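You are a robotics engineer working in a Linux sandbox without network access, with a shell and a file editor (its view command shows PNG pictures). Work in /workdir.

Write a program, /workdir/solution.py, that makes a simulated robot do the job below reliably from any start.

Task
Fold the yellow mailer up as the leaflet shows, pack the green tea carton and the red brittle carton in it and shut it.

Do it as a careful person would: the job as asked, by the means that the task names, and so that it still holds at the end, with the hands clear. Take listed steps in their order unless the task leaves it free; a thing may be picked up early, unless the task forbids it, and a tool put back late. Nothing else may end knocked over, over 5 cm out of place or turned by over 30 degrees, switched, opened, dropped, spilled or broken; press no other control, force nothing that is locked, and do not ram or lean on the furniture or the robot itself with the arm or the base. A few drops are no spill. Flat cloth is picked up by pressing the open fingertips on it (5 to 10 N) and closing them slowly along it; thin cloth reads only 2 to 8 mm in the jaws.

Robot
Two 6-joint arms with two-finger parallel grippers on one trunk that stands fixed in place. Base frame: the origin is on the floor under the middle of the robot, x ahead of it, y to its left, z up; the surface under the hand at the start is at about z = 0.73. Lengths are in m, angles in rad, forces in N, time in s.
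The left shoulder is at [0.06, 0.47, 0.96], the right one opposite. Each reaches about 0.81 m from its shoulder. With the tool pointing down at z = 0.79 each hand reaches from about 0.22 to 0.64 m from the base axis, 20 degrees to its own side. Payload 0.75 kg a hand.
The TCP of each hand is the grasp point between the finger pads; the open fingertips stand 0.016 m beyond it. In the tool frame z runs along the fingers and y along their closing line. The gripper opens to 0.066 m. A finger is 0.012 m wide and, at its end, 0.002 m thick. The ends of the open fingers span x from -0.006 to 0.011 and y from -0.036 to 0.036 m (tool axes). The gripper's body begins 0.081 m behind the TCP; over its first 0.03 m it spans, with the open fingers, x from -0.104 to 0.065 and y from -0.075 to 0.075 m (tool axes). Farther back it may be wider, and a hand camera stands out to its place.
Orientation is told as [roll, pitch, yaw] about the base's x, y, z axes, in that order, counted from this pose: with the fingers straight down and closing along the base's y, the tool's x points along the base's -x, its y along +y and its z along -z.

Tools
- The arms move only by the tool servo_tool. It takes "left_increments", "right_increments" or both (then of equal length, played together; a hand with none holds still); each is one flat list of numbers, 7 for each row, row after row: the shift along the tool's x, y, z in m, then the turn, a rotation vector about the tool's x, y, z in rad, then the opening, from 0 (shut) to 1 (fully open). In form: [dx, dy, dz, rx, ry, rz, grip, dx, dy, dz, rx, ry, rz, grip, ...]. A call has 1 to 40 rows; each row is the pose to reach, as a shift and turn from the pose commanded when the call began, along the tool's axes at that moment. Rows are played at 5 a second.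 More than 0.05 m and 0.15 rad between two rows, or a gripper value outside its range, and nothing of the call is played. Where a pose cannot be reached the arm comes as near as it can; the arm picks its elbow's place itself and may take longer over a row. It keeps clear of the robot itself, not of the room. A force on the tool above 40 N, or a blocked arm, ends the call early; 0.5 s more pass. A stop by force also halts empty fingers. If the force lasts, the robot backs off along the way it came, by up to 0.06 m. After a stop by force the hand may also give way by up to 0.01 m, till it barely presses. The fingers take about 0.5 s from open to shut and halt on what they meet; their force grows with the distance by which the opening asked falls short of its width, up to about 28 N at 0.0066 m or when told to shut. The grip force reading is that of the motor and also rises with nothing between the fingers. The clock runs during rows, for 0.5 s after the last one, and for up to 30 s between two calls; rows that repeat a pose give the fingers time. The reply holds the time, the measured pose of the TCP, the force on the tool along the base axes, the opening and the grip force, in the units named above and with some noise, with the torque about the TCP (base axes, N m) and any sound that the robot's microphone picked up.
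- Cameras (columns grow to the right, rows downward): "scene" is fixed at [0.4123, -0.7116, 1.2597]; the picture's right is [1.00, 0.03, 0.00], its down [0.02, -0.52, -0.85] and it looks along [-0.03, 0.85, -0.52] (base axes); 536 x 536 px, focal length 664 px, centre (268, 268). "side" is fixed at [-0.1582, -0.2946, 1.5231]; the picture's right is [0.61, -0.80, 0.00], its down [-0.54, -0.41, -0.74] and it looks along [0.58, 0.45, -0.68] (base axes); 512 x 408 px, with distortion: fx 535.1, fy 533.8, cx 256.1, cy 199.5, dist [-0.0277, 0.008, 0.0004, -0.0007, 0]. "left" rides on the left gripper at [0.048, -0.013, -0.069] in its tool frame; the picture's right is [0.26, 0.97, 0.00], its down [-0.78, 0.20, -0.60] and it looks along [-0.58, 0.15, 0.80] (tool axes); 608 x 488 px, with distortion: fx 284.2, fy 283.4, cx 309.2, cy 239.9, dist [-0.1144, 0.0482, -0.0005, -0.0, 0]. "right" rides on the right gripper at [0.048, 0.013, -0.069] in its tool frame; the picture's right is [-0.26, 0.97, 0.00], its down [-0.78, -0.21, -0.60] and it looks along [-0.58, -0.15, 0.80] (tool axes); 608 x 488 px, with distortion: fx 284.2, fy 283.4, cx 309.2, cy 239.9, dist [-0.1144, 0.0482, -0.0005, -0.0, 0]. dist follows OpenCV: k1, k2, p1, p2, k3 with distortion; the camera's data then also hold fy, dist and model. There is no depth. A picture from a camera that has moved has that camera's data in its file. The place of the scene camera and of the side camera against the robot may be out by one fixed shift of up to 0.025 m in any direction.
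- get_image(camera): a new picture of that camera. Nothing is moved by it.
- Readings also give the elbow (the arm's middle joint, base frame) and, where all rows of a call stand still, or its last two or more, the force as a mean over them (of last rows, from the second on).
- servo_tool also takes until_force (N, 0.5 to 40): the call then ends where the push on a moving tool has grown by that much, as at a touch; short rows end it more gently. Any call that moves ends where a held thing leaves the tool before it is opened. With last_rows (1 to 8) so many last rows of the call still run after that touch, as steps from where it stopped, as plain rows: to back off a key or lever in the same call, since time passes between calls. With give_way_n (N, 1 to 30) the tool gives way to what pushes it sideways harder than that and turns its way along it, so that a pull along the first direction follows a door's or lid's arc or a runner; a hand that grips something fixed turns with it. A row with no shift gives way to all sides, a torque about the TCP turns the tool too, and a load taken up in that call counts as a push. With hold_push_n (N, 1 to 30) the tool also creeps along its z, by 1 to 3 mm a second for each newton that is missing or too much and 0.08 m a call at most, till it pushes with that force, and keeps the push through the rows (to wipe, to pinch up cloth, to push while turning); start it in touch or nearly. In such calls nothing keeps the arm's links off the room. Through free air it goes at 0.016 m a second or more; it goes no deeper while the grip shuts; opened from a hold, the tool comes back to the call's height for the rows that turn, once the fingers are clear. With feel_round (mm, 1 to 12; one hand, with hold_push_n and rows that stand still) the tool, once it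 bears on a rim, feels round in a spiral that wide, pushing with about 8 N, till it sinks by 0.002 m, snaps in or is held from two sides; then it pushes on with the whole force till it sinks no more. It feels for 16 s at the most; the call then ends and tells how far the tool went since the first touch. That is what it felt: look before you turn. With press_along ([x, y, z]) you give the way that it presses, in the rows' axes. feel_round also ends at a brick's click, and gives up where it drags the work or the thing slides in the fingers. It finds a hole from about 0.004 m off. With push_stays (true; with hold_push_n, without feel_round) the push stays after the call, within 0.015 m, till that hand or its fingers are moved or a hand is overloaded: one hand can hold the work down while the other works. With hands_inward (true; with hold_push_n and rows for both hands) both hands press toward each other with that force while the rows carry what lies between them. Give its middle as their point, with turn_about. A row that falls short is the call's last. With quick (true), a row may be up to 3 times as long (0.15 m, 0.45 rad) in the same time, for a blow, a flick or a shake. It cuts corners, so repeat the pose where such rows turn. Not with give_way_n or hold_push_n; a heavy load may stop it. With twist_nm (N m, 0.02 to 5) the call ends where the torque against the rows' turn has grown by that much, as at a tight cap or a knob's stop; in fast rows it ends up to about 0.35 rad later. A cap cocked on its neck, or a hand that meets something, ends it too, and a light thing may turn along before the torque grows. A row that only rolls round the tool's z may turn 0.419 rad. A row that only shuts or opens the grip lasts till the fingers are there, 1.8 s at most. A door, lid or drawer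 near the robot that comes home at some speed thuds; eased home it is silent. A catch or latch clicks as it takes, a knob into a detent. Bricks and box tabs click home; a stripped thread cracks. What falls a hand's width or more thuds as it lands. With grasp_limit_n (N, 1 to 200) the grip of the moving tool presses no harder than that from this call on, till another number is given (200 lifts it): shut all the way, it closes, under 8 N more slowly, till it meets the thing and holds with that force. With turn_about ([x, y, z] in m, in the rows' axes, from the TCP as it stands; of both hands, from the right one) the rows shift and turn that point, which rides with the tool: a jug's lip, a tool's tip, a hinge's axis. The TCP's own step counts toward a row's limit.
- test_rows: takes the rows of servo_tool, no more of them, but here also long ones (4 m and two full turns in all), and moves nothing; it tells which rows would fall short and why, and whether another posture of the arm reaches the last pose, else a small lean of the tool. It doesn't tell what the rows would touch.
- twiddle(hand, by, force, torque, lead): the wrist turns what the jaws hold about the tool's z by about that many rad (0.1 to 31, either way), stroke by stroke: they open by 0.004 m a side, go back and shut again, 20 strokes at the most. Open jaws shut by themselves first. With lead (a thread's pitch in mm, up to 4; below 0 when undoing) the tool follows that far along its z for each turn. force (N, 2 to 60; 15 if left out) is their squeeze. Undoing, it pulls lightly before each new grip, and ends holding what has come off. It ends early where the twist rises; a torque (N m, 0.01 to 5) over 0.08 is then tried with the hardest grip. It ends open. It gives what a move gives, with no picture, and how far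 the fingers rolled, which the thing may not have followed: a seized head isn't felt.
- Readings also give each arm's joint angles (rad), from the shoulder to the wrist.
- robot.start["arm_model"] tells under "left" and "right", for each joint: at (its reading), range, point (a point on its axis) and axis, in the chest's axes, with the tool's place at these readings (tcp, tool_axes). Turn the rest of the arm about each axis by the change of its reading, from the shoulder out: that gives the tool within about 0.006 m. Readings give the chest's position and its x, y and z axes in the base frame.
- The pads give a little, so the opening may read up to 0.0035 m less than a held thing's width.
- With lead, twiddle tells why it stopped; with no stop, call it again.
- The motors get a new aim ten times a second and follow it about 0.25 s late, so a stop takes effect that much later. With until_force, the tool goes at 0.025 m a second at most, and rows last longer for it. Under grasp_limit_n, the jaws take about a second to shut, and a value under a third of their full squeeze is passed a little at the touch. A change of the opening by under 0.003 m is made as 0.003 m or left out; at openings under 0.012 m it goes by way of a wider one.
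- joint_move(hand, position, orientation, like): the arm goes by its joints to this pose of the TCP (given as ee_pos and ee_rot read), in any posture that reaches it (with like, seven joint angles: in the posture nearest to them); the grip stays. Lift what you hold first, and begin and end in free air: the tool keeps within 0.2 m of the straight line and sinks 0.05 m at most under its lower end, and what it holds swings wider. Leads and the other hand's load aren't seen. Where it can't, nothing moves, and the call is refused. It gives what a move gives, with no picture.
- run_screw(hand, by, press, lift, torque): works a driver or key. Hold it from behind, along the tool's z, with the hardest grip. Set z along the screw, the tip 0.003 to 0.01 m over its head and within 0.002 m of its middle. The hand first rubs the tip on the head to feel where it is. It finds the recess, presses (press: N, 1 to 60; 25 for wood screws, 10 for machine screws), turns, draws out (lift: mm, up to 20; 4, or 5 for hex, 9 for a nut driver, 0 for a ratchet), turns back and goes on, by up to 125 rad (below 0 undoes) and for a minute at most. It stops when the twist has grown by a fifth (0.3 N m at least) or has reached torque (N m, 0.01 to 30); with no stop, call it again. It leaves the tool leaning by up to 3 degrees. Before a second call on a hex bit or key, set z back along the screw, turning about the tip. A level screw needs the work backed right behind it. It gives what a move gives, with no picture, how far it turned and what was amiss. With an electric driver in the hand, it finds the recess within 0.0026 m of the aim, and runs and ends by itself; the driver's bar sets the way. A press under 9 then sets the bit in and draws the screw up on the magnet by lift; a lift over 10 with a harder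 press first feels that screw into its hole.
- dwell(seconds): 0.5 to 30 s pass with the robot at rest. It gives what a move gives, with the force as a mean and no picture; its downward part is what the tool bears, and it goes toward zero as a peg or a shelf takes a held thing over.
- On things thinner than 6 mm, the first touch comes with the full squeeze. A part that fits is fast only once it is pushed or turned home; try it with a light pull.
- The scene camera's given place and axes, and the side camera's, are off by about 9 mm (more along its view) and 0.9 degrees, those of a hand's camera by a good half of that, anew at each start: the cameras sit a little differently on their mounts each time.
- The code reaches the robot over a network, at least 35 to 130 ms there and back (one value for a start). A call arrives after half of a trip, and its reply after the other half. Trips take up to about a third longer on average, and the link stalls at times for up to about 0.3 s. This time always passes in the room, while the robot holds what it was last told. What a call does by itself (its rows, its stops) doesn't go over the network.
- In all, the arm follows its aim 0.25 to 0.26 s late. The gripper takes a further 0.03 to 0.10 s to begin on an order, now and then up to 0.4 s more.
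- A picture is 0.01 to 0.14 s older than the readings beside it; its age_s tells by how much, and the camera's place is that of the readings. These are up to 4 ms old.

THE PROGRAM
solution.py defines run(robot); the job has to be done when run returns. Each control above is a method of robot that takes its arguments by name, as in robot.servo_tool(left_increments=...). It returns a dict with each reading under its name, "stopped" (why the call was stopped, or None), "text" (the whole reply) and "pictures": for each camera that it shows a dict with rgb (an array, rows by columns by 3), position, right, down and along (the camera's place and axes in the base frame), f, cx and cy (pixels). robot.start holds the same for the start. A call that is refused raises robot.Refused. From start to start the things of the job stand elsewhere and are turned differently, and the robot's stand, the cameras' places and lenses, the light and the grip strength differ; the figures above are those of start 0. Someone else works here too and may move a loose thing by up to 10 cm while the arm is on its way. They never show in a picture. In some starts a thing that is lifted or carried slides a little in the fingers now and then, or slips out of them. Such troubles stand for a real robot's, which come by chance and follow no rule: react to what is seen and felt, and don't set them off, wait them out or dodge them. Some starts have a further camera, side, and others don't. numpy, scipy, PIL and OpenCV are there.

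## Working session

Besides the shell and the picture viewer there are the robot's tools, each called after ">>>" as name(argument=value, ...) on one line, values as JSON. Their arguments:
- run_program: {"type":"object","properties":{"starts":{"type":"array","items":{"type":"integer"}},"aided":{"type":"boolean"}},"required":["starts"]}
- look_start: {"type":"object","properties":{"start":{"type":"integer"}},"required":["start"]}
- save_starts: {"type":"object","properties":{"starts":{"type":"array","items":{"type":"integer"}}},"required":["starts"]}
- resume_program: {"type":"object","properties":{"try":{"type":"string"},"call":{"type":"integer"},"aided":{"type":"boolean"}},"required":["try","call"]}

Start 0 reads:
t: 0.0
left_ee_pos: [0.3189, 0.382, 1.0599]
left_ee_rot: [0.005, 0.018, 0.0]
left_contact_force: [0.1, 0.2, -0.5]
left_moment: [0.01, -0.04, -0.01]
left_width: 0.066
left_finger_force: 0.1
left_joint angles: [0.326, -0.271, 0.0, 1.861, 0.0, 1.573, 0.326]
left_elbow: [0.0379, 0.4771, 1.265]
right_ee_pos: [0.2859, 0.0213, 0.9805]
right_ee_rot: [-0.022, 0.011, 0.009]
right_contact_force: [-0.5, -0.4, -0.1]
right_moment: [0.0, 0.01, -0.02]
right_width: 0.066
right_finger_force: 0.1
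right_joint angles: [1.14, 0.754, 0.0, 0.677, 0.002, 1.737, 1.129]
right_elbow: [0.1639, -0.244, 1.138]
chest position: [0.0001, -0.0002, 0.9601]
chest axes: [[1.0, -0.0004, 0.0], [0.0004, 1.0, 0.0], [0.0, 0.0, 1.0]]
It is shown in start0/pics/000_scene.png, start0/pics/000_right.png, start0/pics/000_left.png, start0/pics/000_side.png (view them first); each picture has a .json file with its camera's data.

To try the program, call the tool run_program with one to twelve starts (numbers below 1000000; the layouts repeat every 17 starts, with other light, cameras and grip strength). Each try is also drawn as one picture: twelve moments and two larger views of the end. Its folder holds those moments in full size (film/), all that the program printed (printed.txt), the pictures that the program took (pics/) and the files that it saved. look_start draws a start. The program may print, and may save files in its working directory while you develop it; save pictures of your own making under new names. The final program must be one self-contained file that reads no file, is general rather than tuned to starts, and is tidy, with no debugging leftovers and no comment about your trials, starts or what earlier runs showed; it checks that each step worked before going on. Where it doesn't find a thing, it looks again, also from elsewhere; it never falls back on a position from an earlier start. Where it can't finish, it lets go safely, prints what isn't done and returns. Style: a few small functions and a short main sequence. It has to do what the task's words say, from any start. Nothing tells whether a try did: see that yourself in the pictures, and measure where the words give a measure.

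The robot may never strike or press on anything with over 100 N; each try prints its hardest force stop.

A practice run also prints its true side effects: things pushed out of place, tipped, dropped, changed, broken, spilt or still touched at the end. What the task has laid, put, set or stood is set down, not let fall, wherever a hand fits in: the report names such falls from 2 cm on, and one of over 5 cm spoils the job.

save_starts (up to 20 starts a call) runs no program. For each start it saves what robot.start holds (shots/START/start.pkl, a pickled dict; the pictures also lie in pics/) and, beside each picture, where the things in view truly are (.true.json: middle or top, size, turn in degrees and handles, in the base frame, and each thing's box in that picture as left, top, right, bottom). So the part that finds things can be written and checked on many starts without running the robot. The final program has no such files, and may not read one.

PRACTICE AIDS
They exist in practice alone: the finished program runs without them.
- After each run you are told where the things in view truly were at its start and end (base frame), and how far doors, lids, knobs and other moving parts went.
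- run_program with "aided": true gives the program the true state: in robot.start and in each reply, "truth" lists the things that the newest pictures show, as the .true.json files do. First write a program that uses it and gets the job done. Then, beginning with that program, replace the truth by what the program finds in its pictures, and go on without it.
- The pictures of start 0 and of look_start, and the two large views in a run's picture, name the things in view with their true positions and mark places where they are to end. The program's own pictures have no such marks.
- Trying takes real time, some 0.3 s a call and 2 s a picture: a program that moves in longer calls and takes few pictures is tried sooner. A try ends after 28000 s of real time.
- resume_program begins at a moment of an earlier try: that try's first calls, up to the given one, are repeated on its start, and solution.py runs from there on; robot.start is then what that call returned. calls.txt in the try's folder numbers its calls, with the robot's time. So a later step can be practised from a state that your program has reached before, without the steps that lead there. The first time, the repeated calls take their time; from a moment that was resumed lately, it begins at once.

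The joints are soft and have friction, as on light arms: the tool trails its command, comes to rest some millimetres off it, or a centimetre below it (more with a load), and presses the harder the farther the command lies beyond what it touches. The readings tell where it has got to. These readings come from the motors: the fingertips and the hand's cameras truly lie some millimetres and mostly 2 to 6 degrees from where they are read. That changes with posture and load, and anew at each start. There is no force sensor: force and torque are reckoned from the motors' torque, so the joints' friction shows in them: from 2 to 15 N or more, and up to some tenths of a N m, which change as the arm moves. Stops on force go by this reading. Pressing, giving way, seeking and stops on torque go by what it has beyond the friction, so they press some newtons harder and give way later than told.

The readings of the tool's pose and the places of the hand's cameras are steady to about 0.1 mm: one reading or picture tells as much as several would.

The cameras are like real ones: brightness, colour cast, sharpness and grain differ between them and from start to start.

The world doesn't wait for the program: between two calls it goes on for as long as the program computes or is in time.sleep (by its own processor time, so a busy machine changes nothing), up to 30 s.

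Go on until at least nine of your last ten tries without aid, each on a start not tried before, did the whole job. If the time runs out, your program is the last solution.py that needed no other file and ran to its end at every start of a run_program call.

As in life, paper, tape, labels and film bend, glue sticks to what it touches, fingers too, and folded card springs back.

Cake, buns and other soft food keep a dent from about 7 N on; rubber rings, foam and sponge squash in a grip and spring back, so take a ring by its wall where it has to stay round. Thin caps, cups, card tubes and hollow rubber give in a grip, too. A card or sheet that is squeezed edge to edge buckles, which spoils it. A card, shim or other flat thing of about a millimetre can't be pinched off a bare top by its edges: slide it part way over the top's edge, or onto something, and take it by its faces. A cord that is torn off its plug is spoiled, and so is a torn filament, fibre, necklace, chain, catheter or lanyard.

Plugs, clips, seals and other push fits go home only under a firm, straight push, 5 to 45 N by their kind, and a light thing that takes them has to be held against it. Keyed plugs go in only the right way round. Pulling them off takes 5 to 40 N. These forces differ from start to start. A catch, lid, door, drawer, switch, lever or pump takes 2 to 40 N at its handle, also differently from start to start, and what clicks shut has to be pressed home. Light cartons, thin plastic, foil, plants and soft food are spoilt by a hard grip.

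```bash
cd /workdir; ls -laR . | head -50; cat start0/pics/*.json; nproc; free -g; python3 -V; pip list 2>/dev/null
```

```text
.:
total 16
drwxr-xr-x  4 agent agent 4096 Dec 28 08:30 .
drwxr-xr-x 22 root  root  4096 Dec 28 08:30 ..
drwxr-xr-x  2 agent agent 4096 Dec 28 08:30 pics
drwxr-xr-x  3 agent agent 4096 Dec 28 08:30 start0

./pics:
total 8
drwxr-xr-x 2 agent agent 4096 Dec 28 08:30 .
drwxr-xr-x 4 agent agent 4096 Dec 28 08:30 ..

./start0:
total 12
drwxr-xr-x 3 agent agent 4096 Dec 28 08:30 .
drwxr-xr-x 4 agent agent 4096 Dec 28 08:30 ..
drwxr-xr-x 2 agent agent 4096 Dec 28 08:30 pics

./start0/pics:
total 1488
drwxr-xr-x 2 agent agent   4096 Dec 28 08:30 .
drwxr-xr-x 3 agent agent   4096 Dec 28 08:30 ..
-rw-r--r-- 1 agent agent    273 Jan  1  1970 000_left.json
-rw-r--r-- 1 agent agent 313824 Jan  1  1970 000_left.png
-rw-r--r-- 1 agent agent    276 Jan  1  1970 000_right.json
-rw-r--r-- 1 agent agent 463523 Jan  1  1970 000_right.png
-rw-r--r-- 1 agent agent    197 Jan  1  1970 000_scene.json
-rw-r--r-- 1 agent agent 388961 Jan  1  1970 000_scene.png
-rw-r--r-- 1 agent agent    277 Jan  1  1970 000_side.json
-rw-r--r-- 1 agent agent 325082 Jan  1  1970 000_side.png
{"position": [0.2733, 0.3691, 1.129], "right": [-0.2557, 0.9667, 0.0108], "down": [0.7867, 0.2016, 0.5835], "along": [0.5619, 0.1578, -0.812], "f": 284.2, "cx": 309.2, "cy": 239.9, "fy": 283.4, "dist": [-0.1144, 0.0482, -0.0005, -0.0, 0], "model": "radial", "age_s": 0.033}{"position": [0.2389, 0.0342, 1.0505], "right": [0.2477, 0.9686, -0.0238], "down": [0.7837, -0.1859, 0.5927], "along": [0.5697, -0.1654, -0.805], "f": 284.2, "cx": 309.2, "cy": 239.9, "fy": 283.4, "dist": [-0.1144, 0.0482, -0.0005, -0.0, 0], "model": "radial", "age_s": 0.052}{"position": [0.4123, -0.7116, 1.2597], "right": [0.9995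, 0.0312, 0.0], "down": [0.0162, -0.5202, -0.8539], "along": [-0.0266, 0.8535, -0.5204], "f": 663.6, "cx": 268.0, "cy": 268.0, "age_s": 0.09}{"position": [-0.1582, -0.2946, 1.5231], "right": [0.6063, -0.7953, 0.0], "down": [-0.5388, -0.4107, -0.7355], "along": [0.5849, 0.4459, -0.6775], "f": 535.1, "cx": 256.1, "cy": 199.5, "fy": 533.8, "dist": [-0.0277, 0.008, 0.0004, -0.0007, 0], "model": "radial", "age_s": 0.09}2
               total        used        free      shared  buff/cache   available
Mem:               3           0           3           0           0           3
Swap:              0           0           0
Python 3.13.15
```

View /workdir/start0/pics/000_scene.png

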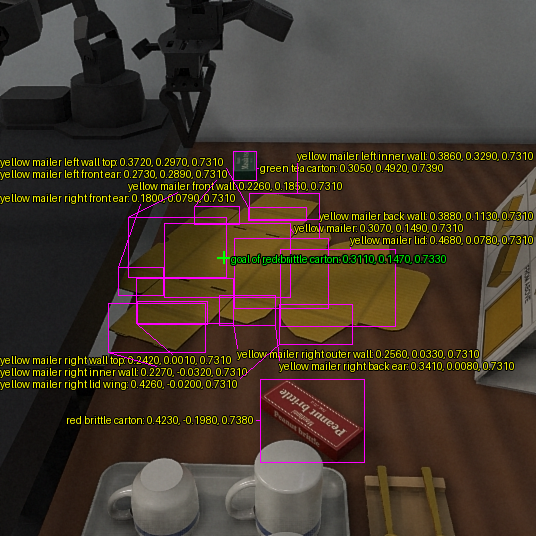

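View /workdir/start0/pics/000_right.png

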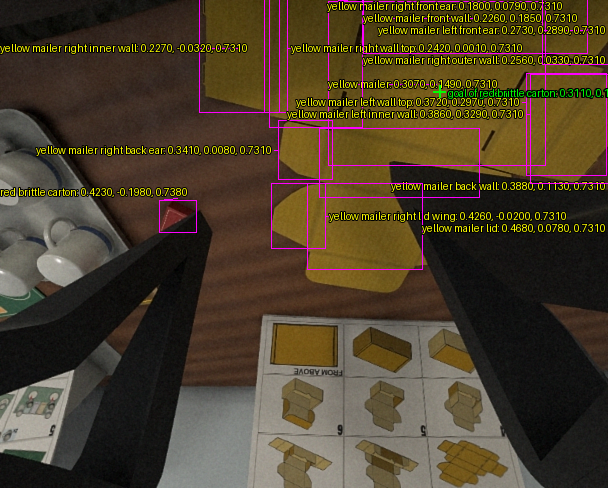

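View /workdir/start0/pics/000_left.png

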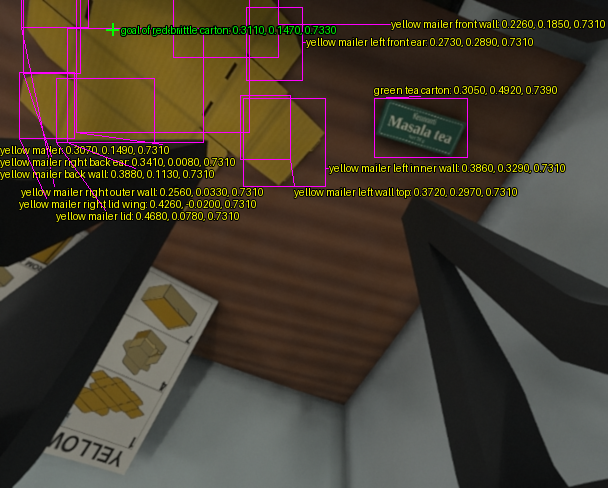

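View /workdir/start0/pics/000_side.png

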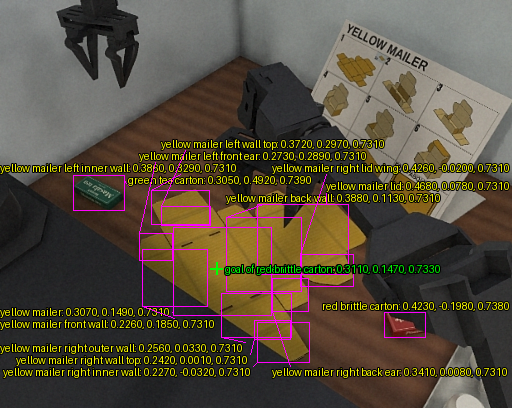

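>>> save_starts(starts=[0,1,2,3,4,5,6,7,8,9,10,11,12,13,14,15,16])

```text
shots/0: start.pkl, pics/000_scene.true.json, pics/000_right.true.json, pics/000_left.true.json, pics/000_side.true.json
shots/1: start.pkl, pics/000_scene.true.json, pics/000_right.true.json, pics/000_left.true.json, pics/000_side.true.json
shots/2: start.pkl, pics/000_scene.true.json, pics/000_right.true.json, pics/000_left.true.json, pics/000_side.true.json
shots/3: start.pkl, pics/000_scene.true.json, pics/000_right.true.json, pics/000_left.true.json, pics/000_side.true.json
shots/4: start.pkl, pics/000_scene.true.json, pics/000_right.true.json, pics/000_left.true.json, pics/000_side.true.json
shots/5: start.pkl, pics/000_scene.true.json, pics/000_right.true.json, pics/000_left.true.json, pics/000_side.true.json
shots/6: start.pkl, pics/000_scene.true.json, pics/000_right.true.json, pics/000_left.true.json, pics/000_side.true.json
shots/7: start.pkl, pics/000_scene.true.json, pics/000_right.true.json, pics/000_left.true.json, pics/000_side.true.json
shots/8: start.pkl, pics/000_scene.true.json, pics/000_right.true.json, pics/000_left.true.json, pics/000_side.true.json
shots/9: start.pkl, pics/000_scene.true.json, pics/000_right.true.json, pics/000_left.true.json, pics/000_side.true.json
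shots/10: start.pkl, pics/000_scene.true.json, pics/000_right.true.json, pics/000_left.true.json, pics/000_side.true.json
shots/11: start.pkl, pics/000_scene.true.json, pics/000_right.true.json, pics/000_left.true.json, pics/000_side.true.json
shots/12: start.pkl, pics/000_scene.true.json, pics/000_right.true.json, pics/000_left.true.json, pics/000_side.true.json
shots/13: start.pkl, pics/000_scene.true.json, pics/000_right.true.json, pics/000_left.true.json, pics/000_side.true.json
shots/14: start.pkl, pics/000_scene.true.json, pics/000_right.true.json, pics/000_left.true.json, pics/000_side.true.json
shots/15: start.pkl, pics/000_scene.true.json, pics/000_right.true.json, pics/000_left.true.json, pics/000_side.true.json
shots/16: start.pkl, pics/000_scene.true.json, pics/000_right.true.json, pics/000_left.true.json, pics/000_side.true.json
```

```bash
cd /workdir; python3 -c "
import numpy, scipy, PIL, cv2; print(numpy.__version__, scipy.__version__, PIL.__version__, cv2.__version__)
import pkgutil; print([m.name for m in pkgutil.iter_modules() if not m.name.startswith('_')][:400])"; which gcc g++ cc
```

```text
2.3.5 1.16.1 12.3.0 4.12.0
['cv2', 'robot_link', 'abc', 'antigravity', 'argparse', 'ast', 'asyncio', 'base64', 'bdb', 'bisect', 'bz2', 'cProfile', 'calendar', 'cmd', 'code', 'codecs', 'codeop', 'collections', 'colorsys', 'compileall', 'concurrent', 'configparser', 'contextlib', 'contextvars', 'copy', 'copyreg', 'csv', 'ctypes', 'curses', 'dataclasses', 'datetime', 'dbm', 'decimal', 'difflib', 'dis', 'doctest', 'email', 'encodings', 'ensurepip', 'enum', 'filecmp', 'fileinput', 'fnmatch', 'fractions', 'ftplib', 'functools', 'genericpath', 'getopt', 'getpass', 'gettext', 'glob', 'graphlib', 'gzip', 'hashlib', 'heapq', 'hmac', 'html', 'http', 'idlelib', 'imaplib',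 'importlib', 'inspect', 'io', 'ipaddress', 'json', 'keyword', 'linecache', 'locale', 'logging', 'lzma', 'mailbox', 'mimetypes', 'modulefinder', 'multiprocessing', 'netrc', 'ntpath', 'nturl2path', 'numbers', 'opcode', 'operator', 'optparse', 'os', 'pathlib', 'pdb', 'pickle', 'pickletools', 'pkgutil', 'platform', 'plistlib', 'poplib', 'posixpath', 'pprint', 'profile', 'pstats', 'pty', 'py_compile', 'pyclbr', 'pydoc', 'pydoc_data', 'queue', 'quopri', 'random', 're', 'reprlib', 'rlcompleter', 'runpy', 'sched', 'secrets', 'selectors', 'shelve', 'shlex', 'shutil', 'signal', 'site', 'smtplib', 'socket', 'socketserver', 'sqlite3', 'sre_compile', 'sre_constants', 'sre_parse', 'ssl', 'stat', 'statistics', 'string', 'stringprep', 'struct', 'subprocess', 'symtable', 'sysconfig', 'tabnanny', 'tarfile', 'tempfile', 'test', 'textwrap', 'this', 'threading', 'timeit', 'tkinter', 'token', 'tokenize', 'tomllib', 'trace', 'traceback', 'tracemalloc', 'tty', 'turtle', 'turtledemo', 'types', 'typing', 'unittest', 'urllib', 'uuid', 'venv', 'warnings', 'wave', 'weakref', 'webbrowser', 'wsgiref', 'xml', 'xmlrpc', 'zipapp', 'zipfile', 'zipimport', 'zoneinfo', 'array', 'binascii', 'cmath', 'fcntl', 'grp', 'math', 'mmap', 'pyexpat', 'readline', 'resource', 'select', 'syslog', 'termios', 'unicodedata', 'xxlimited', 'xxlimited_35', 'xxsubtype', 'zlib', 'OpenGL', 'PIL', 'absl', 'etils', 'fsspec', 'glfw', 'importlib_resources', 'mujoco', 'numpy', 'scipy', 'typing_extensions', 'zipp']which: no gcc in (/usr/local/sbin:/usr/local/bin:/usr/sbin:/usr/bin:/sbin:/bin)
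which: no g++ in (/usr/local/sbin:/usr/local/bin:/usr/sbin:/usr/bin:/sbin:/bin)
which: no cc in (/usr/local/sbin:/usr/local/bin:/usr/sbin:/usr/bin:/sbin:/bin)
```

```bash
cd /workdir; python3 -c "
import pickle, json
s=pickle.load(open('shots/0/start.pkl','rb'))
for k,v in s.items():
    if k=='pictures':
        for c,p in v.items(): print(c,{a:(b if a!='rgb' else b.shape) for a,b in p.items()})
    else: print(k,v)
"; cat shots/0/pics/000_scene.true.json; ls shots/0/pics
```

```text
stopped None
text t: 0.0
left_ee_pos: [0.3189, 0.382, 1.0599]
left_ee_rot: [0.005, 0.018, 0.0]
left_contact_force: [0.1, 0.2, -0.5]
left_moment: [0.01, -0.04, -0.01]
left_width: 0.066
left_finger_force: 0.1
left_joint angles: [0.326, -0.271, 0.0, 1.861, 0.0, 1.573, 0.326]
left_elbow: [0.0379, 0.4771, 1.265]
right_ee_pos: [0.2859, 0.0213, 0.9805]
right_ee_rot: [-0.022, 0.011, 0.009]
right_contact_force: [-0.5, -0.4, -0.1]
right_moment: [0.0, 0.01, -0.02]
right_width: 0.066
right_finger_force: 0.1
right_joint angles: [1.14, 0.754, 0.0, 0.677, 0.002, 1.737, 1.129]
right_elbow: [0.1639, -0.244, 1.138]
chest position: [0.0001, -0.0002, 0.9601]
chest axes: [[1.0, -0.0004, 0.0], [0.0004, 1.0, 0.0], [0.0, 0.0, 1.0]]
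t 0.0
left_ee_pos [0.3189, 0.382, 1.0599]
left_ee_rot [0.005, 0.018, 0.0]
left_contact_force [0.1, 0.2, -0.5]
left_moment [0.01, -0.04, -0.01]
left_width 0.066
left_finger_force 0.1
left_joint angles [0.326, -0.271, 0.0, 1.861, 0.0, 1.573, 0.326]
left_elbow [0.0379, 0.4771, 1.265]
right_ee_pos [0.2859, 0.0213, 0.9805]
right_ee_rot [-0.022, 0.011, 0.009]
right_contact_force [-0.5, -0.4, -0.1]
right_moment [0.0, 0.01, -0.02]
right_width 0.066
right_finger_force 0.1
right_joint angles [1.14, 0.754, 0.0, 0.677, 0.002, 1.737, 1.129]
right_elbow [0.1639, -0.244, 1.138]
chest position [0.0001, -0.0002, 0.9601]
chest axes [[1.0, -0.0004, 0.0], [0.0004, 1.0, 0.0], [0.0, 0.0, 1.0]]
scene {'position': array([ 0.4123, -0.7116,  1.2597]), 'right': array([0.9995, 0.0312, 0.    ]), 'down': array([ 0.0162, -0.5202, -0.8539]), 'along': array([-0.0266,  0.8535, -0.5204]), 'f': 663.6, 'cx': 268.0, 'cy': 268.0, 'age_s': 0.09, 'rgb': (536, 536, 3)}
right {'position': array([0.2389, 0.0342, 1.0505]), 'right': array([ 0.2477,  0.9686, -0.0238]), 'down': array([ 0.7837, -0.1859,  0.5927]), 'along': array([ 0.5697, -0.1654, -0.805 ]), 'f': 284.2, 'cx': 309.2, 'cy': 239.9, 'fy': 283.4, 'dist': array([-0.1144,  0.0482, -0.0005, -0.    ,  0.    ]), 'model': 'radial', 'age_s': 0.052, 'rgb': (488, 608, 3)}
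left {'position': array([0.2733, 0.3691, 1.129 ]), 'right': array([-0.2557,  0.9667,  0.0108]), 'down': array([0.7867, 0.2016, 0.5835]), 'along': array([ 0.5619,  0.1578, -0.812 ]), 'f': 284.2, 'cx': 309.2, 'cy': 239.9, 'fy': 283.4, 'dist': array([-0.1144,  0.0482, -0.0005, -0.    ,  0.    ]), 'model': 'radial', 'age_s': 0.033, 'rgb': (488, 608, 3)}
side {'position': array([-0.1582, -0.2946,  1.5231]), 'right': array([ 0.6063, -0.7953,  0.    ]), 'down': array([-0.5388, -0.4107, -0.7355]), 'along': array([ 0.5849,  0.4459, -0.6775]), 'f': 535.1, 'cx': 256.1, 'cy': 199.5, 'fy': 533.8, 'dist': array([-0.0277,  0.008 ,  0.0004, -0.0007,  0.    ]), 'model': 'radial', 'age_s': 0.09, 'rgb': (408, 512, 3)}
arm_model {'left': {'at': [0.32673, -0.27088, 0.0, 1.86, 0.00035, 1.57219, 0.3262], 'range': [[-3.05433, 3.05433], [-1.81514, 1.22173], [0.0, 0.0], [0.03491, 3.10669], [-3.05433, 3.05433], [-1.8326, 2.19911], [-3.05433, 3.05433]], 'point': [[0.06, 0.47, -0.048], [0.06, 0.47, 0.0], [0.06, 0.47, 0.0], [0.0383, 0.4774, 0.305], [0.2277, 0.4132, 0.3013], [0.3224, 0.3811, 0.2995], [0.3204, 0.3817, 0.1948]], 'axis': [[0.0, 0.0, -1.0], [0.321, 0.9471, 0.0], [0.0, 0.0, 0.0], [0.321, 0.9471, 0.0], [-0.9469, 0.3209, 0.0183], [0.321, 0.9471, -0.0004], [0.0189, -0.006, 0.9998]], 'slides': [False, False, False, False, False, False, False], 'tcp': [0.3187, 0.3823, 0.0998], 'tool_axes': [[-0.9998, -0.0002, 0.0181], [-0.0001, 1.0, 0.006], [-0.0181, 0.006, -0.9998]]}, 'right': {'at': [1.1397, 0.75311, 0.0, 0.67701, 0.00087, 1.73608, 1.1301], 'range': [[-3.05433, 3.05433], [-1.81514, 1.22173], [0.0, 0.0], [0.03491, 3.10669], [-3.05433, 3.05433], [-1.8326, 2.19911], [-3.05433, 3.05433]], 'point': [[0.06, -0.47, -0.0481], [0.06, -0.47, 0.0], [0.06, -0.47, 0.0], [0.1639, -0.2441, 0.1781], [0.2467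, -0.0642, 0.2062], [0.288, 0.0257, 0.2202], [0.2869, 0.0234, 0.1155]], 'axis': [[0.0, 0.0, 1.0], [-0.9085, 0.4179, 0.0], [0.0, 0.0, 0.0], [-0.9085, 0.4179, 0.0], [0.4138, 0.8995, 0.1402], [-0.9085, 0.4178, 0.0009], [-0.0111, -0.022, -0.9997]], 'slides': [False, False, False, False, False, False, False], 'tcp': [0.2859, 0.0213, 0.0205], 'tool_axes': [[-0.9999, -0.0089, 0.0105], [-0.0091, 0.9997, -0.0219], [-0.0103, -0.022, -0.9997]]}}
{"time_s": 0.0, "things": [{"name": "yellow mailer", "centre": [0.307, 0.149, 0.731], "size": [0.186, 0.113, 0.003], "yaw": -114.0, "tilt": 0, "foot_top_z": [0.73, 0.733], "box": [164, 223, 290, 297]}, {"name": "green tea carton", "centre": [0.305, 0.492, 0.739], "size": [0.105, 0.044, 0.019], "yaw": 93.0, "tilt": 0, "foot_top_z": [0.73, 0.749], "box": [233, 151, 256, 180]}, {"name": "yellow mailer inside", "top": [0.311, 0.147, 0.733], "size": [0.142, 0.086], "yaw": -114.0}, {"name": "red brittle carton", "centre": [0.423, -0.198, 0.738], "size": [0.11, 0.042, 0.017], "yaw": 137.0, "tilt": 0, "foot_top_z": [0.73, 0.747], "box": [260, 379, 364, 462]}, {"name": "yellow mailer right outer wall", "centre": [0.256, 0.033, 0.731], "moves": "turns", "axis": [-0.92, 0.4, 0.0], "pivot": [0.269, 0.063, 0.731], "now": -0.0, "shut_open": [90.0, 0.0], "box": [136, 278, 233, 323]}, {"name": "yellow mailer right wall top", "centre": [0.242, 0.001, 0.731], "moves": "turns", "axis": [-0.92, 0.4, 0.0], "pivot": [0.243, 0.004, 0.731], "now": 0.0, "shut_open": [90.0, 0.0], "box": [137, 301, 207, 324]}, {"name": "yellow mailer right back ear", "centre": [0.341, 0.008, 0.731], "handles": [[0.329, -0.008, 0.731]], "moves": "turns", "axis": [-0.92, 0.4, 0.0], "pivot": [0.353, 0.03, 0.731], "now": 0.0, "shut_open": [90.0, 0.0], "box": [219, 295, 275, 325]}, {"name":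 "yellow mailer right inner wall", "centre": [0.227, -0.032, 0.731], "handles": [[0.218, -0.054, 0.731]], "moves": "turns", "axis": [-0.92, 0.4, 0.0], "pivot": [0.24, -0.002, 0.731], "now": 0.0, "shut_open": [90.0, 0.0], "box": [108, 303, 205, 352]}, {"name": "yellow mailer right front ear", "centre": [0.18, 0.079, 0.731], "handles": [[0.176, 0.06, 0.731]], "moves": "turns", "axis": [-0.92, 0.4, 0.0], "pivot": [0.188, 0.103, 0.731], "now": -0.0, "shut_open": [90.0, 0.0], "box": [118, 267, 163, 295]}, {"name": "yellow mailer back wall", "centre": [0.388, 0.113, 0.731], "moves": "turns", "axis": [-0.4, -0.92, 0.0], "pivot": [0.359, 0.126, 0.731], "now": -0.0, "shut_open": [90.0, 0.0], "box": [234, 238, 328, 308]}, {"name": "yellow mailer right lid wing", "centre": [0.426, -0.02, 0.731], "handles": [[0.426, -0.046, 0.731]], "moves": "turns", "axis": [-0.92, 0.4, 0.0], "pivot": [0.434, 0.003, 0.731], "now": 0.0, "shut_open": [90.0, 0.0], "box": [279, 304, 352, 344]}, {"name": "yellow mailer front wall", "centre": [0.226, 0.185, 0.731], "moves": "turns", "axis": [0.4, 0.92, 0.0], "pivot": [0.255, 0.172, 0.731], "now": 0.0, "shut_open": [90.0, 0.0], "box": [128, 217, 226, 277]}, {"name": "yellow mailer lid", "centre": [0.468, 0.078, 0.731], "moves": "turns", "axis": [-0.4, -0.92, 0.0], "pivot": [0.418, 0.1, 0.731], "now": -0.0, "shut_open": [90.0, 0.0], "box": [280, 249, 395, 326]}, {"name": "yellow mailer left inner wall", "centre": [0.386, 0.329, 0.731], "handles": [[0.396, 0.351, 0.731]], "moves": "turns", "axis": [0.92, -0.4, 0.0], "pivot": [0.373, 0.3, 0.731], "now": 0.0, "shut_open": [90.0, 0.0], "box": [249, 193, 319, 219]}, {"name": "yellow mailer left front ear", "centre": [0.273, 0.289, 0.731], "handles": [[0.284, 0.305, 0.731]], "moves": "turns", "axis": [0.92, -0.4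, 0.0], "pivot": [0.261, 0.267, 0.731], "now": -0.0, "shut_open": [90.0, 0.0], "box": [194, 206, 239, 224]}, {"name": "yellow mailer left wall top", "centre": [0.372, 0.297, 0.731], "moves": "turns", "axis": [0.92, -0.4, 0.0], "pivot": [0.371, 0.294, 0.731], "now": 0.0, "shut_open": [90.0, 0.0], "box": [248, 207, 306, 220]}]}000_left.json
000_left.png
000_left.true.json
000_right.json
000_right.png
000_right.true.json
000_scene.json
000_scene.png
000_scene.true.json
000_side.json
000_side.png
000_side.true.json
```

```bash
cd /workdir; mkdir -p v; cat > mont.py <<'E'
import sys, cv2, numpy as np
def mont(ims, cols, scale=1.0, labels=None):
    h=max(i.shape[0] for i in ims); w=max(i.shape[1] for i in ims)
    rows=(len(ims)+cols-1)//cols
    M=np.zeros((rows*h,cols*w,3),np.uint8)
    for k,i in enumerate(ims):
        i=i.copy()
        if labels: cv2.putText(i,str(labels[k]),(5,25),0,0.7,(0,255,255),2)
        M[k//cols*h:k//cols*h+i.shape[0],k%cols*w:k%cols*w+i.shape[1]]=i
    if scale!=1: M=cv2.resize(M,None,fx=scale,fy=scale,interpolation=cv2.INTER_AREA if scale<1 else cv2.INTER_CUBIC)
    return M
if __name__=='__main__':
    out,cols,scale=sys.argv[1],int(sys.argv[2]),float(sys.argv[3])
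    fs=sys.argv[4:]
    cv2.imwrite(out,mont([cv2.imread(f) for f in fs],cols,scale,['/'.join(f.split('/')[-3:])[-28:] for f in fs]))
E
python3 mont.py v/a.png 3 1 $(for i in 0 1 2 3 4 5 6 7 8; do echo shots/$i/pics/000_scene.png; done)
python3 mont.py v/b.png 3 1 $(for i in 9 10 11 12 13 14 15 16; do echo shots/$i/pics/000_scene.png; done)
python3 mont.py v/c.png 4 0.9 $(for i in 0 1 2 3 4 5 6 7 8 9 10 11 12 13 14 15 16; do echo shots/$i/pics/000_side.png; done)
python3 - <<'E'
import json,glob,pickle
for i in range(17):
    th={}
    for f in glob.glob(f'shots/{i}/pics/*.true.json'):
        for t in json.load(open(f))['things']: th[t['name']]=t
    s=pickle.load(open(f'shots/{i}/start.pkl','rb'))
    print(i, s['left_ee_pos'], s['right_ee_pos'], s['chest position'], s['arm_model']['left']['point'][1], s['pictures']['scene']['position'],s['pictures']['scene']['along'], s['pictures']['side']['position'])
    for n,t in th.items():
        if 'moves' not in t: print('   ',n,t.get('centre',t.get('top')),t['size'],t['yaw'])
    print('   ',len(th))
E
```

```text
0 [0.3189, 0.382, 1.0599] [0.2859, 0.0213, 0.9805] [0.0001, -0.0002, 0.9601] [0.06, 0.47, 0.0] [ 0.4123 -0.7116  1.2597] [-0.0266  0.8535 -0.5204] [-0.1582 -0.2946  1.5231]
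    yellow mailer [0.307, 0.149, 0.731] [0.186, 0.113, 0.003] -114.0
    green tea carton [0.305, 0.492, 0.739] [0.105, 0.044, 0.019] 93.0
    yellow mailer inside [0.311, 0.147, 0.733] [0.142, 0.086] -114.0
    red brittle carton [0.423, -0.198, 0.738] [0.11, 0.042, 0.017] 137.0
    16
1 [0.4082, 0.3165, 0.9986] [0.3402, -0.0913, 1.0154] [-0.0001, 0.0, 0.96] [0.06, 0.47, 0.0] [ 0.252  -0.6869  1.0871] [ 0.1341  0.9477 -0.2896] [ 0.4227 -1.095   1.9194]
    yellow mailer [0.33, 0.088, 0.731] [0.186, 0.113, 0.003] -81.0
    green tea carton [0.539, 0.328, 0.739] [0.105, 0.044, 0.019] 161.0
    yellow mailer inside [0.334, 0.088, 0.733] [0.142, 0.086] -81.0
    red brittle carton [0.558, -0.118, 0.738] [0.11, 0.042, 0.017] 147.0
    banded mug [0.389, -0.325, 0.77] [0.084, 0.058, 0.072] -174.0
    16
2 [0.3516, 0.4015, 1.0252] [0.2856, 0.0245, 0.9838] [0.0, -0.0001, 0.9601] [0.06, 0.47, 0.0] [ 0.3206 -0.5886  1.1818] [ 0.103   0.8764 -0.4705] [-0.3914 -0.8731  1.7971]
    yellow mailer [0.352, 0.161, 0.731] [0.186, 0.113, 0.003] -71.0
    green tea carton [0.317, 0.508, 0.739] [0.105, 0.044, 0.019] -63.0
    yellow mailer inside [0.356, 0.162, 0.733] [0.142, 0.086] -71.0
    red brittle carton [0.522, -0.138, 0.738] [0.11, 0.042, 0.017] 7.0
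    16
3 [0.4487, 0.3898, 0.9735] [0.3491, -0.0403, 1.0175] [0.0001, -0.0, 0.9601] [0.06, 0.47, 0.0] [ 0.5718 -0.653   1.1561] [-0.2546  0.8797 -0.4017] [-0.2117 -0.6763  2.1617]
    yellow mailer [0.303, 0.122, 0.731] [0.186, 0.113, 0.003] -88.0
    green tea carton [0.513, 0.45, 0.739] [0.105, 0.044, 0.019] 78.0
    yellow mailer inside [0.307, 0.122, 0.733] [0.142, 0.086] -88.0
    red brittle carton [0.407, -0.177, 0.738] [0.11, 0.042, 0.017] 84.0
    16
4 [0.3614, 0.3944, 0.9653] [0.35, -0.021, 0.9515] [0.0, 0.0001, 0.9599] [0.06, 0.47, 0.0] [ 0.1433 -0.5985  1.1106] [ 0.3541  0.8734 -0.3345] [-0.505  -1.1031  2.2953]
    yellow mailer [0.328, 0.17, 0.731] [0.186, 0.113, 0.003] -83.0
    green tea carton [0.412, 0.495, 0.739] [0.105, 0.044, 0.019] 140.0
    yellow mailer inside [0.332, 0.171, 0.733] [0.142, 0.086] -83.0
    red brittle carton [0.463, -0.147, 0.738] [0.11, 0.042, 0.017] -22.0
    16
5 [0.3096, 0.4855, 1.0058] [0.2864, 0.0066, 0.9316] [-0.0001, 0.0, 0.9601] [0.06, 0.47, 0.0] [ 0.4386 -0.66    1.1174] [-0.1779  0.9303 -0.3209] [-0.3101 -0.4228  1.7845]
    yellow mailer [0.274, 0.15, 0.731] [0.186, 0.113, 0.003] -122.0
    green tea carton [0.24, 0.523, 0.739] [0.105, 0.044, 0.019] 169.0
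    yellow mailer inside [0.278, 0.148, 0.733] [0.142, 0.086] -122.0
    red brittle carton [0.3, -0.122, 0.738] [0.11, 0.042, 0.017] 178.0
    16
6 [0.3759, 0.37, 0.9617] [0.2835, 0.0376, 0.931] [-0.0001, -0.0002, 0.96] [0.06, 0.47, 0.0] [ 0.608  -0.6593  1.1215] [-0.2975  0.9001 -0.3184] [-0.2288 -0.7822  2.083 ]
    yellow mailer [0.368, 0.155, 0.731] [0.186, 0.113, 0.003] -58.0
    green tea carton [0.313, 0.524, 0.739] [0.105, 0.044, 0.019] 59.0
    yellow mailer inside [0.371, 0.157, 0.733] [0.142, 0.086] -58.0
    red brittle carton [0.352, -0.15, 0.738] [0.11, 0.042, 0.017] 157.0
    16
7 [0.4204, 0.3966, 1.0099] [0.286, 0.0055, 0.9318] [-0.0003, -0.0, 0.9602] [0.06, 0.47, 0.0] [ 0.1794 -0.6033  1.231 ] [ 0.3052  0.8038 -0.5106] [ 0.6741 -0.8314  1.5937]
    yellow mailer [0.402, 0.142, 0.731] [0.186, 0.113, 0.003] -75.0
    green tea carton [0.455, 0.463, 0.739] [0.105, 0.044, 0.019] 60.0
    yellow mailer inside [0.406, 0.143, 0.733] [0.142, 0.086] -75.0
    red brittle carton [0.383, -0.189, 0.738] [0.11, 0.042, 0.017] -31.0
    16
8 [0.4369, 0.3976, 0.992] [0.2873, -0.0081, 1.0451] [0.0, 0.0001, 0.9599] [0.06, 0.47, 0.0] [ 0.1012 -0.6276  1.1159] [ 0.4108  0.8126 -0.4134] [-0.251  -0.3335  1.7884]
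    yellow mailer [0.325, 0.131, 0.731] [0.186, 0.113, 0.003] -118.0
    green tea carton [0.439, 0.429, 0.739] [0.105, 0.044, 0.019] 14.0
    yellow mailer inside [0.329, 0.129, 0.733] [0.142, 0.086] -118.0
    red brittle carton [0.325, -0.198, 0.738] [0.11, 0.042, 0.017] 170.0
    16
9 [0.3323, 0.3175, 1.0324] [0.2866, 0.0008, 0.9319] [-0.0001, 0.0001, 0.9599] [0.06, 0.47, 0.0] [ 0.1934 -0.6529  1.0894] [ 0.2288  0.917  -0.3267] [ 0.6671 -0.398   1.485 ]
    yellow mailer [0.336, 0.109, 0.731] [0.186, 0.113, 0.003] -79.0
    green tea carton [0.443, 0.508, 0.739] [0.105, 0.044, 0.019] 117.0
    yellow mailer inside [0.34, 0.11, 0.733] [0.142, 0.086] -79.0
    red brittle carton [0.402, -0.184, 0.738] [0.11, 0.042, 0.017] 43.0
    16
10 [0.3757, 0.4202, 0.9879] [0.3995, -0.5904, 0.9246] [0.0001, -0.0, 0.9598] [0.06, 0.47, 0.0] [ 0.6237 -0.9352  1.2571] [-0.2068  0.8878 -0.4112] [ 1.400e-03 -7.263e-01  1.531e+00]
    yellow mailer [0.296, 0.143, 0.731] [0.186, 0.113, 0.003] -65.0
    green tea carton [0.415, 0.477, 0.739] [0.105, 0.044, 0.019] -19.0
    yellow mailer inside [0.299, 0.145, 0.733] [0.142, 0.086] -65.0
    red brittle carton [0.532, -0.111, 0.738] [0.11, 0.042, 0.017] 18.0
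    banded mug [0.389, -0.324, 0.77] [0.084, 0.058, 0.072] -174.0
    green tea mat [0.377, -0.715, 0.732] [0.42, 0.31, 0.004] -90.0
    small mesh pot [0.515, -0.435, 0.774] [0.072, 0.072, 0.088] -180.0
    banded cup [0.282, -0.416, 0.762] [0.08, 0.058, 0.055] 177.0
    cup tray [0.34, -0.37, 0.738] [0.2, 0.23, 0.016] -90.0
    tea setting leaflet [0.674, -0.695, 0.863] [0.42, 0.193, 0.265] -90.0
    brass spoon [0.49, -0.32, 0.744] [0.108, 0.021, 0.006] -90.0
    15
11 [0.3698, 0.3346, 1.0216] [0.2866, 0.0029, 0.9856] [-0.0, -0.0001, 0.96] [0.06, 0.47, 0.0] [ 0.162  -0.5841  1.0248] [ 0.3269  0.9154 -0.2349] [ 0.7115 -0.2671  1.5014]
    yellow mailer [0.36, 0.16, 0.731] [0.186, 0.113, 0.003] -87.0
    green tea carton [0.399, 0.466, 0.739] [0.105, 0.044, 0.019] -153.0
    yellow mailer inside [0.364, 0.16, 0.733] [0.142, 0.086] -87.0
    red brittle carton [0.463, -0.096, 0.738] [0.11, 0.042, 0.017] 91.0
    16
12 [0.3508, 0.3185, 0.9642] [0.2881, -0.0051, 1.0609] [0.0001, -0.0001, 0.96] [0.06, 0.47, 0.0] [ 0.1475 -0.7305  1.0502] [ 0.2871  0.9268 -0.2423] [-0.1854 -0.5517  1.7674]
    yellow mailer [0.421, 0.152, 0.731] [0.186, 0.113, 0.003] -57.0
    green tea carton [0.372, 0.458, 0.739] [0.105, 0.044, 0.019] -3.0
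    yellow mailer inside [0.425, 0.154, 0.733] [0.142, 0.086] -57.0
    red brittle carton [0.379, -0.187, 0.738] [0.11, 0.042, 0.017] 64.0
    16
13 [0.3465, 0.2931, 0.9837] [0.2864, 0.0031, 0.9319] [0.0001, 0.0, 0.9599] [0.06, 0.47, 0.0] [ 0.1729 -0.6836  1.1652] [ 0.2352  0.8841 -0.4039] [ 0.3728 -1.1314  1.9305]
    yellow mailer [0.381, 0.134, 0.731] [0.186, 0.113, 0.003] -80.0
    green tea carton [0.434, 0.422, 0.739] [0.105, 0.044, 0.019] 180.0
    yellow mailer inside [0.385, 0.135, 0.733] [0.142, 0.086] -80.0
    red brittle carton [0.319, -0.181, 0.738] [0.11, 0.042, 0.017] -143.0
    16
14 [0.3477, 0.4616, 0.9625] [0.283, 0.04, 0.9306] [0.0001, 0.0001, 0.96] [0.06, 0.47, 0.0] [ 0.6345 -0.5131  1.2299] [-0.3635  0.7932 -0.4885] [ 0.0443 -0.6548  1.7023]
    yellow mailer [0.247, 0.186, 0.731] [0.186, 0.113, 0.003] -84.0
    green tea carton [0.479, 0.446, 0.739] [0.105, 0.044, 0.019] 92.0
    yellow mailer inside [0.251, 0.187, 0.733] [0.142, 0.086] -84.0
    red brittle carton [0.436, -0.113, 0.738] [0.11, 0.042, 0.017] 25.0
    16
15 [0.4185, 0.3386, 1.0047] [0.3892, -0.6152, 0.9236] [0.0, -0.0, 0.9601] [0.06, 0.47, 0.0] [ 0.0718 -0.9367  1.2745] [ 0.3003  0.8576 -0.4174] [ 0.0461 -0.5494  1.7153]
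    yellow mailer [0.307, 0.099, 0.731] [0.186, 0.113, 0.003] -73.0
    green tea carton [0.341, 0.451, 0.739] [0.105, 0.044, 0.019] 115.0
    yellow mailer inside [0.311, 0.1, 0.733] [0.142, 0.086] -73.0
    red brittle carton [0.55, -0.12, 0.738] [0.11, 0.042, 0.017] 117.0
    green tea mat [0.377, -0.715, 0.732] [0.42, 0.31, 0.004] -90.0
    banded mug [0.389, -0.324, 0.77] [0.084, 0.058, 0.072] -174.0
    small mesh pot [0.515, -0.435, 0.774] [0.072, 0.072, 0.088] -180.0
    banded cup [0.282, -0.416, 0.762] [0.08, 0.058, 0.055] 177.0
    tea setting leaflet [0.674, -0.695, 0.863] [0.42, 0.193, 0.265] -90.0
    cup tray [0.34, -0.37, 0.738] [0.2, 0.23, 0.016] -90.0
    15
16 [0.3734, 0.318, 0.9953] [0.2867, -0.0031, 0.9869] [-0.0, -0.0001, 0.9601] [0.06, 0.47, 0.0] [ 0.3789 -0.7118  1.1673] [-0.0231  0.911  -0.4118] [-0.4011 -0.3638  2.2682]
    yellow mailer [0.319, 0.116, 0.731] [0.186, 0.113, 0.003] -104.0
    green tea carton [0.356, 0.514, 0.739] [0.105, 0.044, 0.019] 146.0
    yellow mailer inside [0.323, 0.115, 0.733] [0.142, 0.086] -104.0
    red brittle carton [0.37, -0.18, 0.738] [0.11, 0.042, 0.017] -123.0
    16
```

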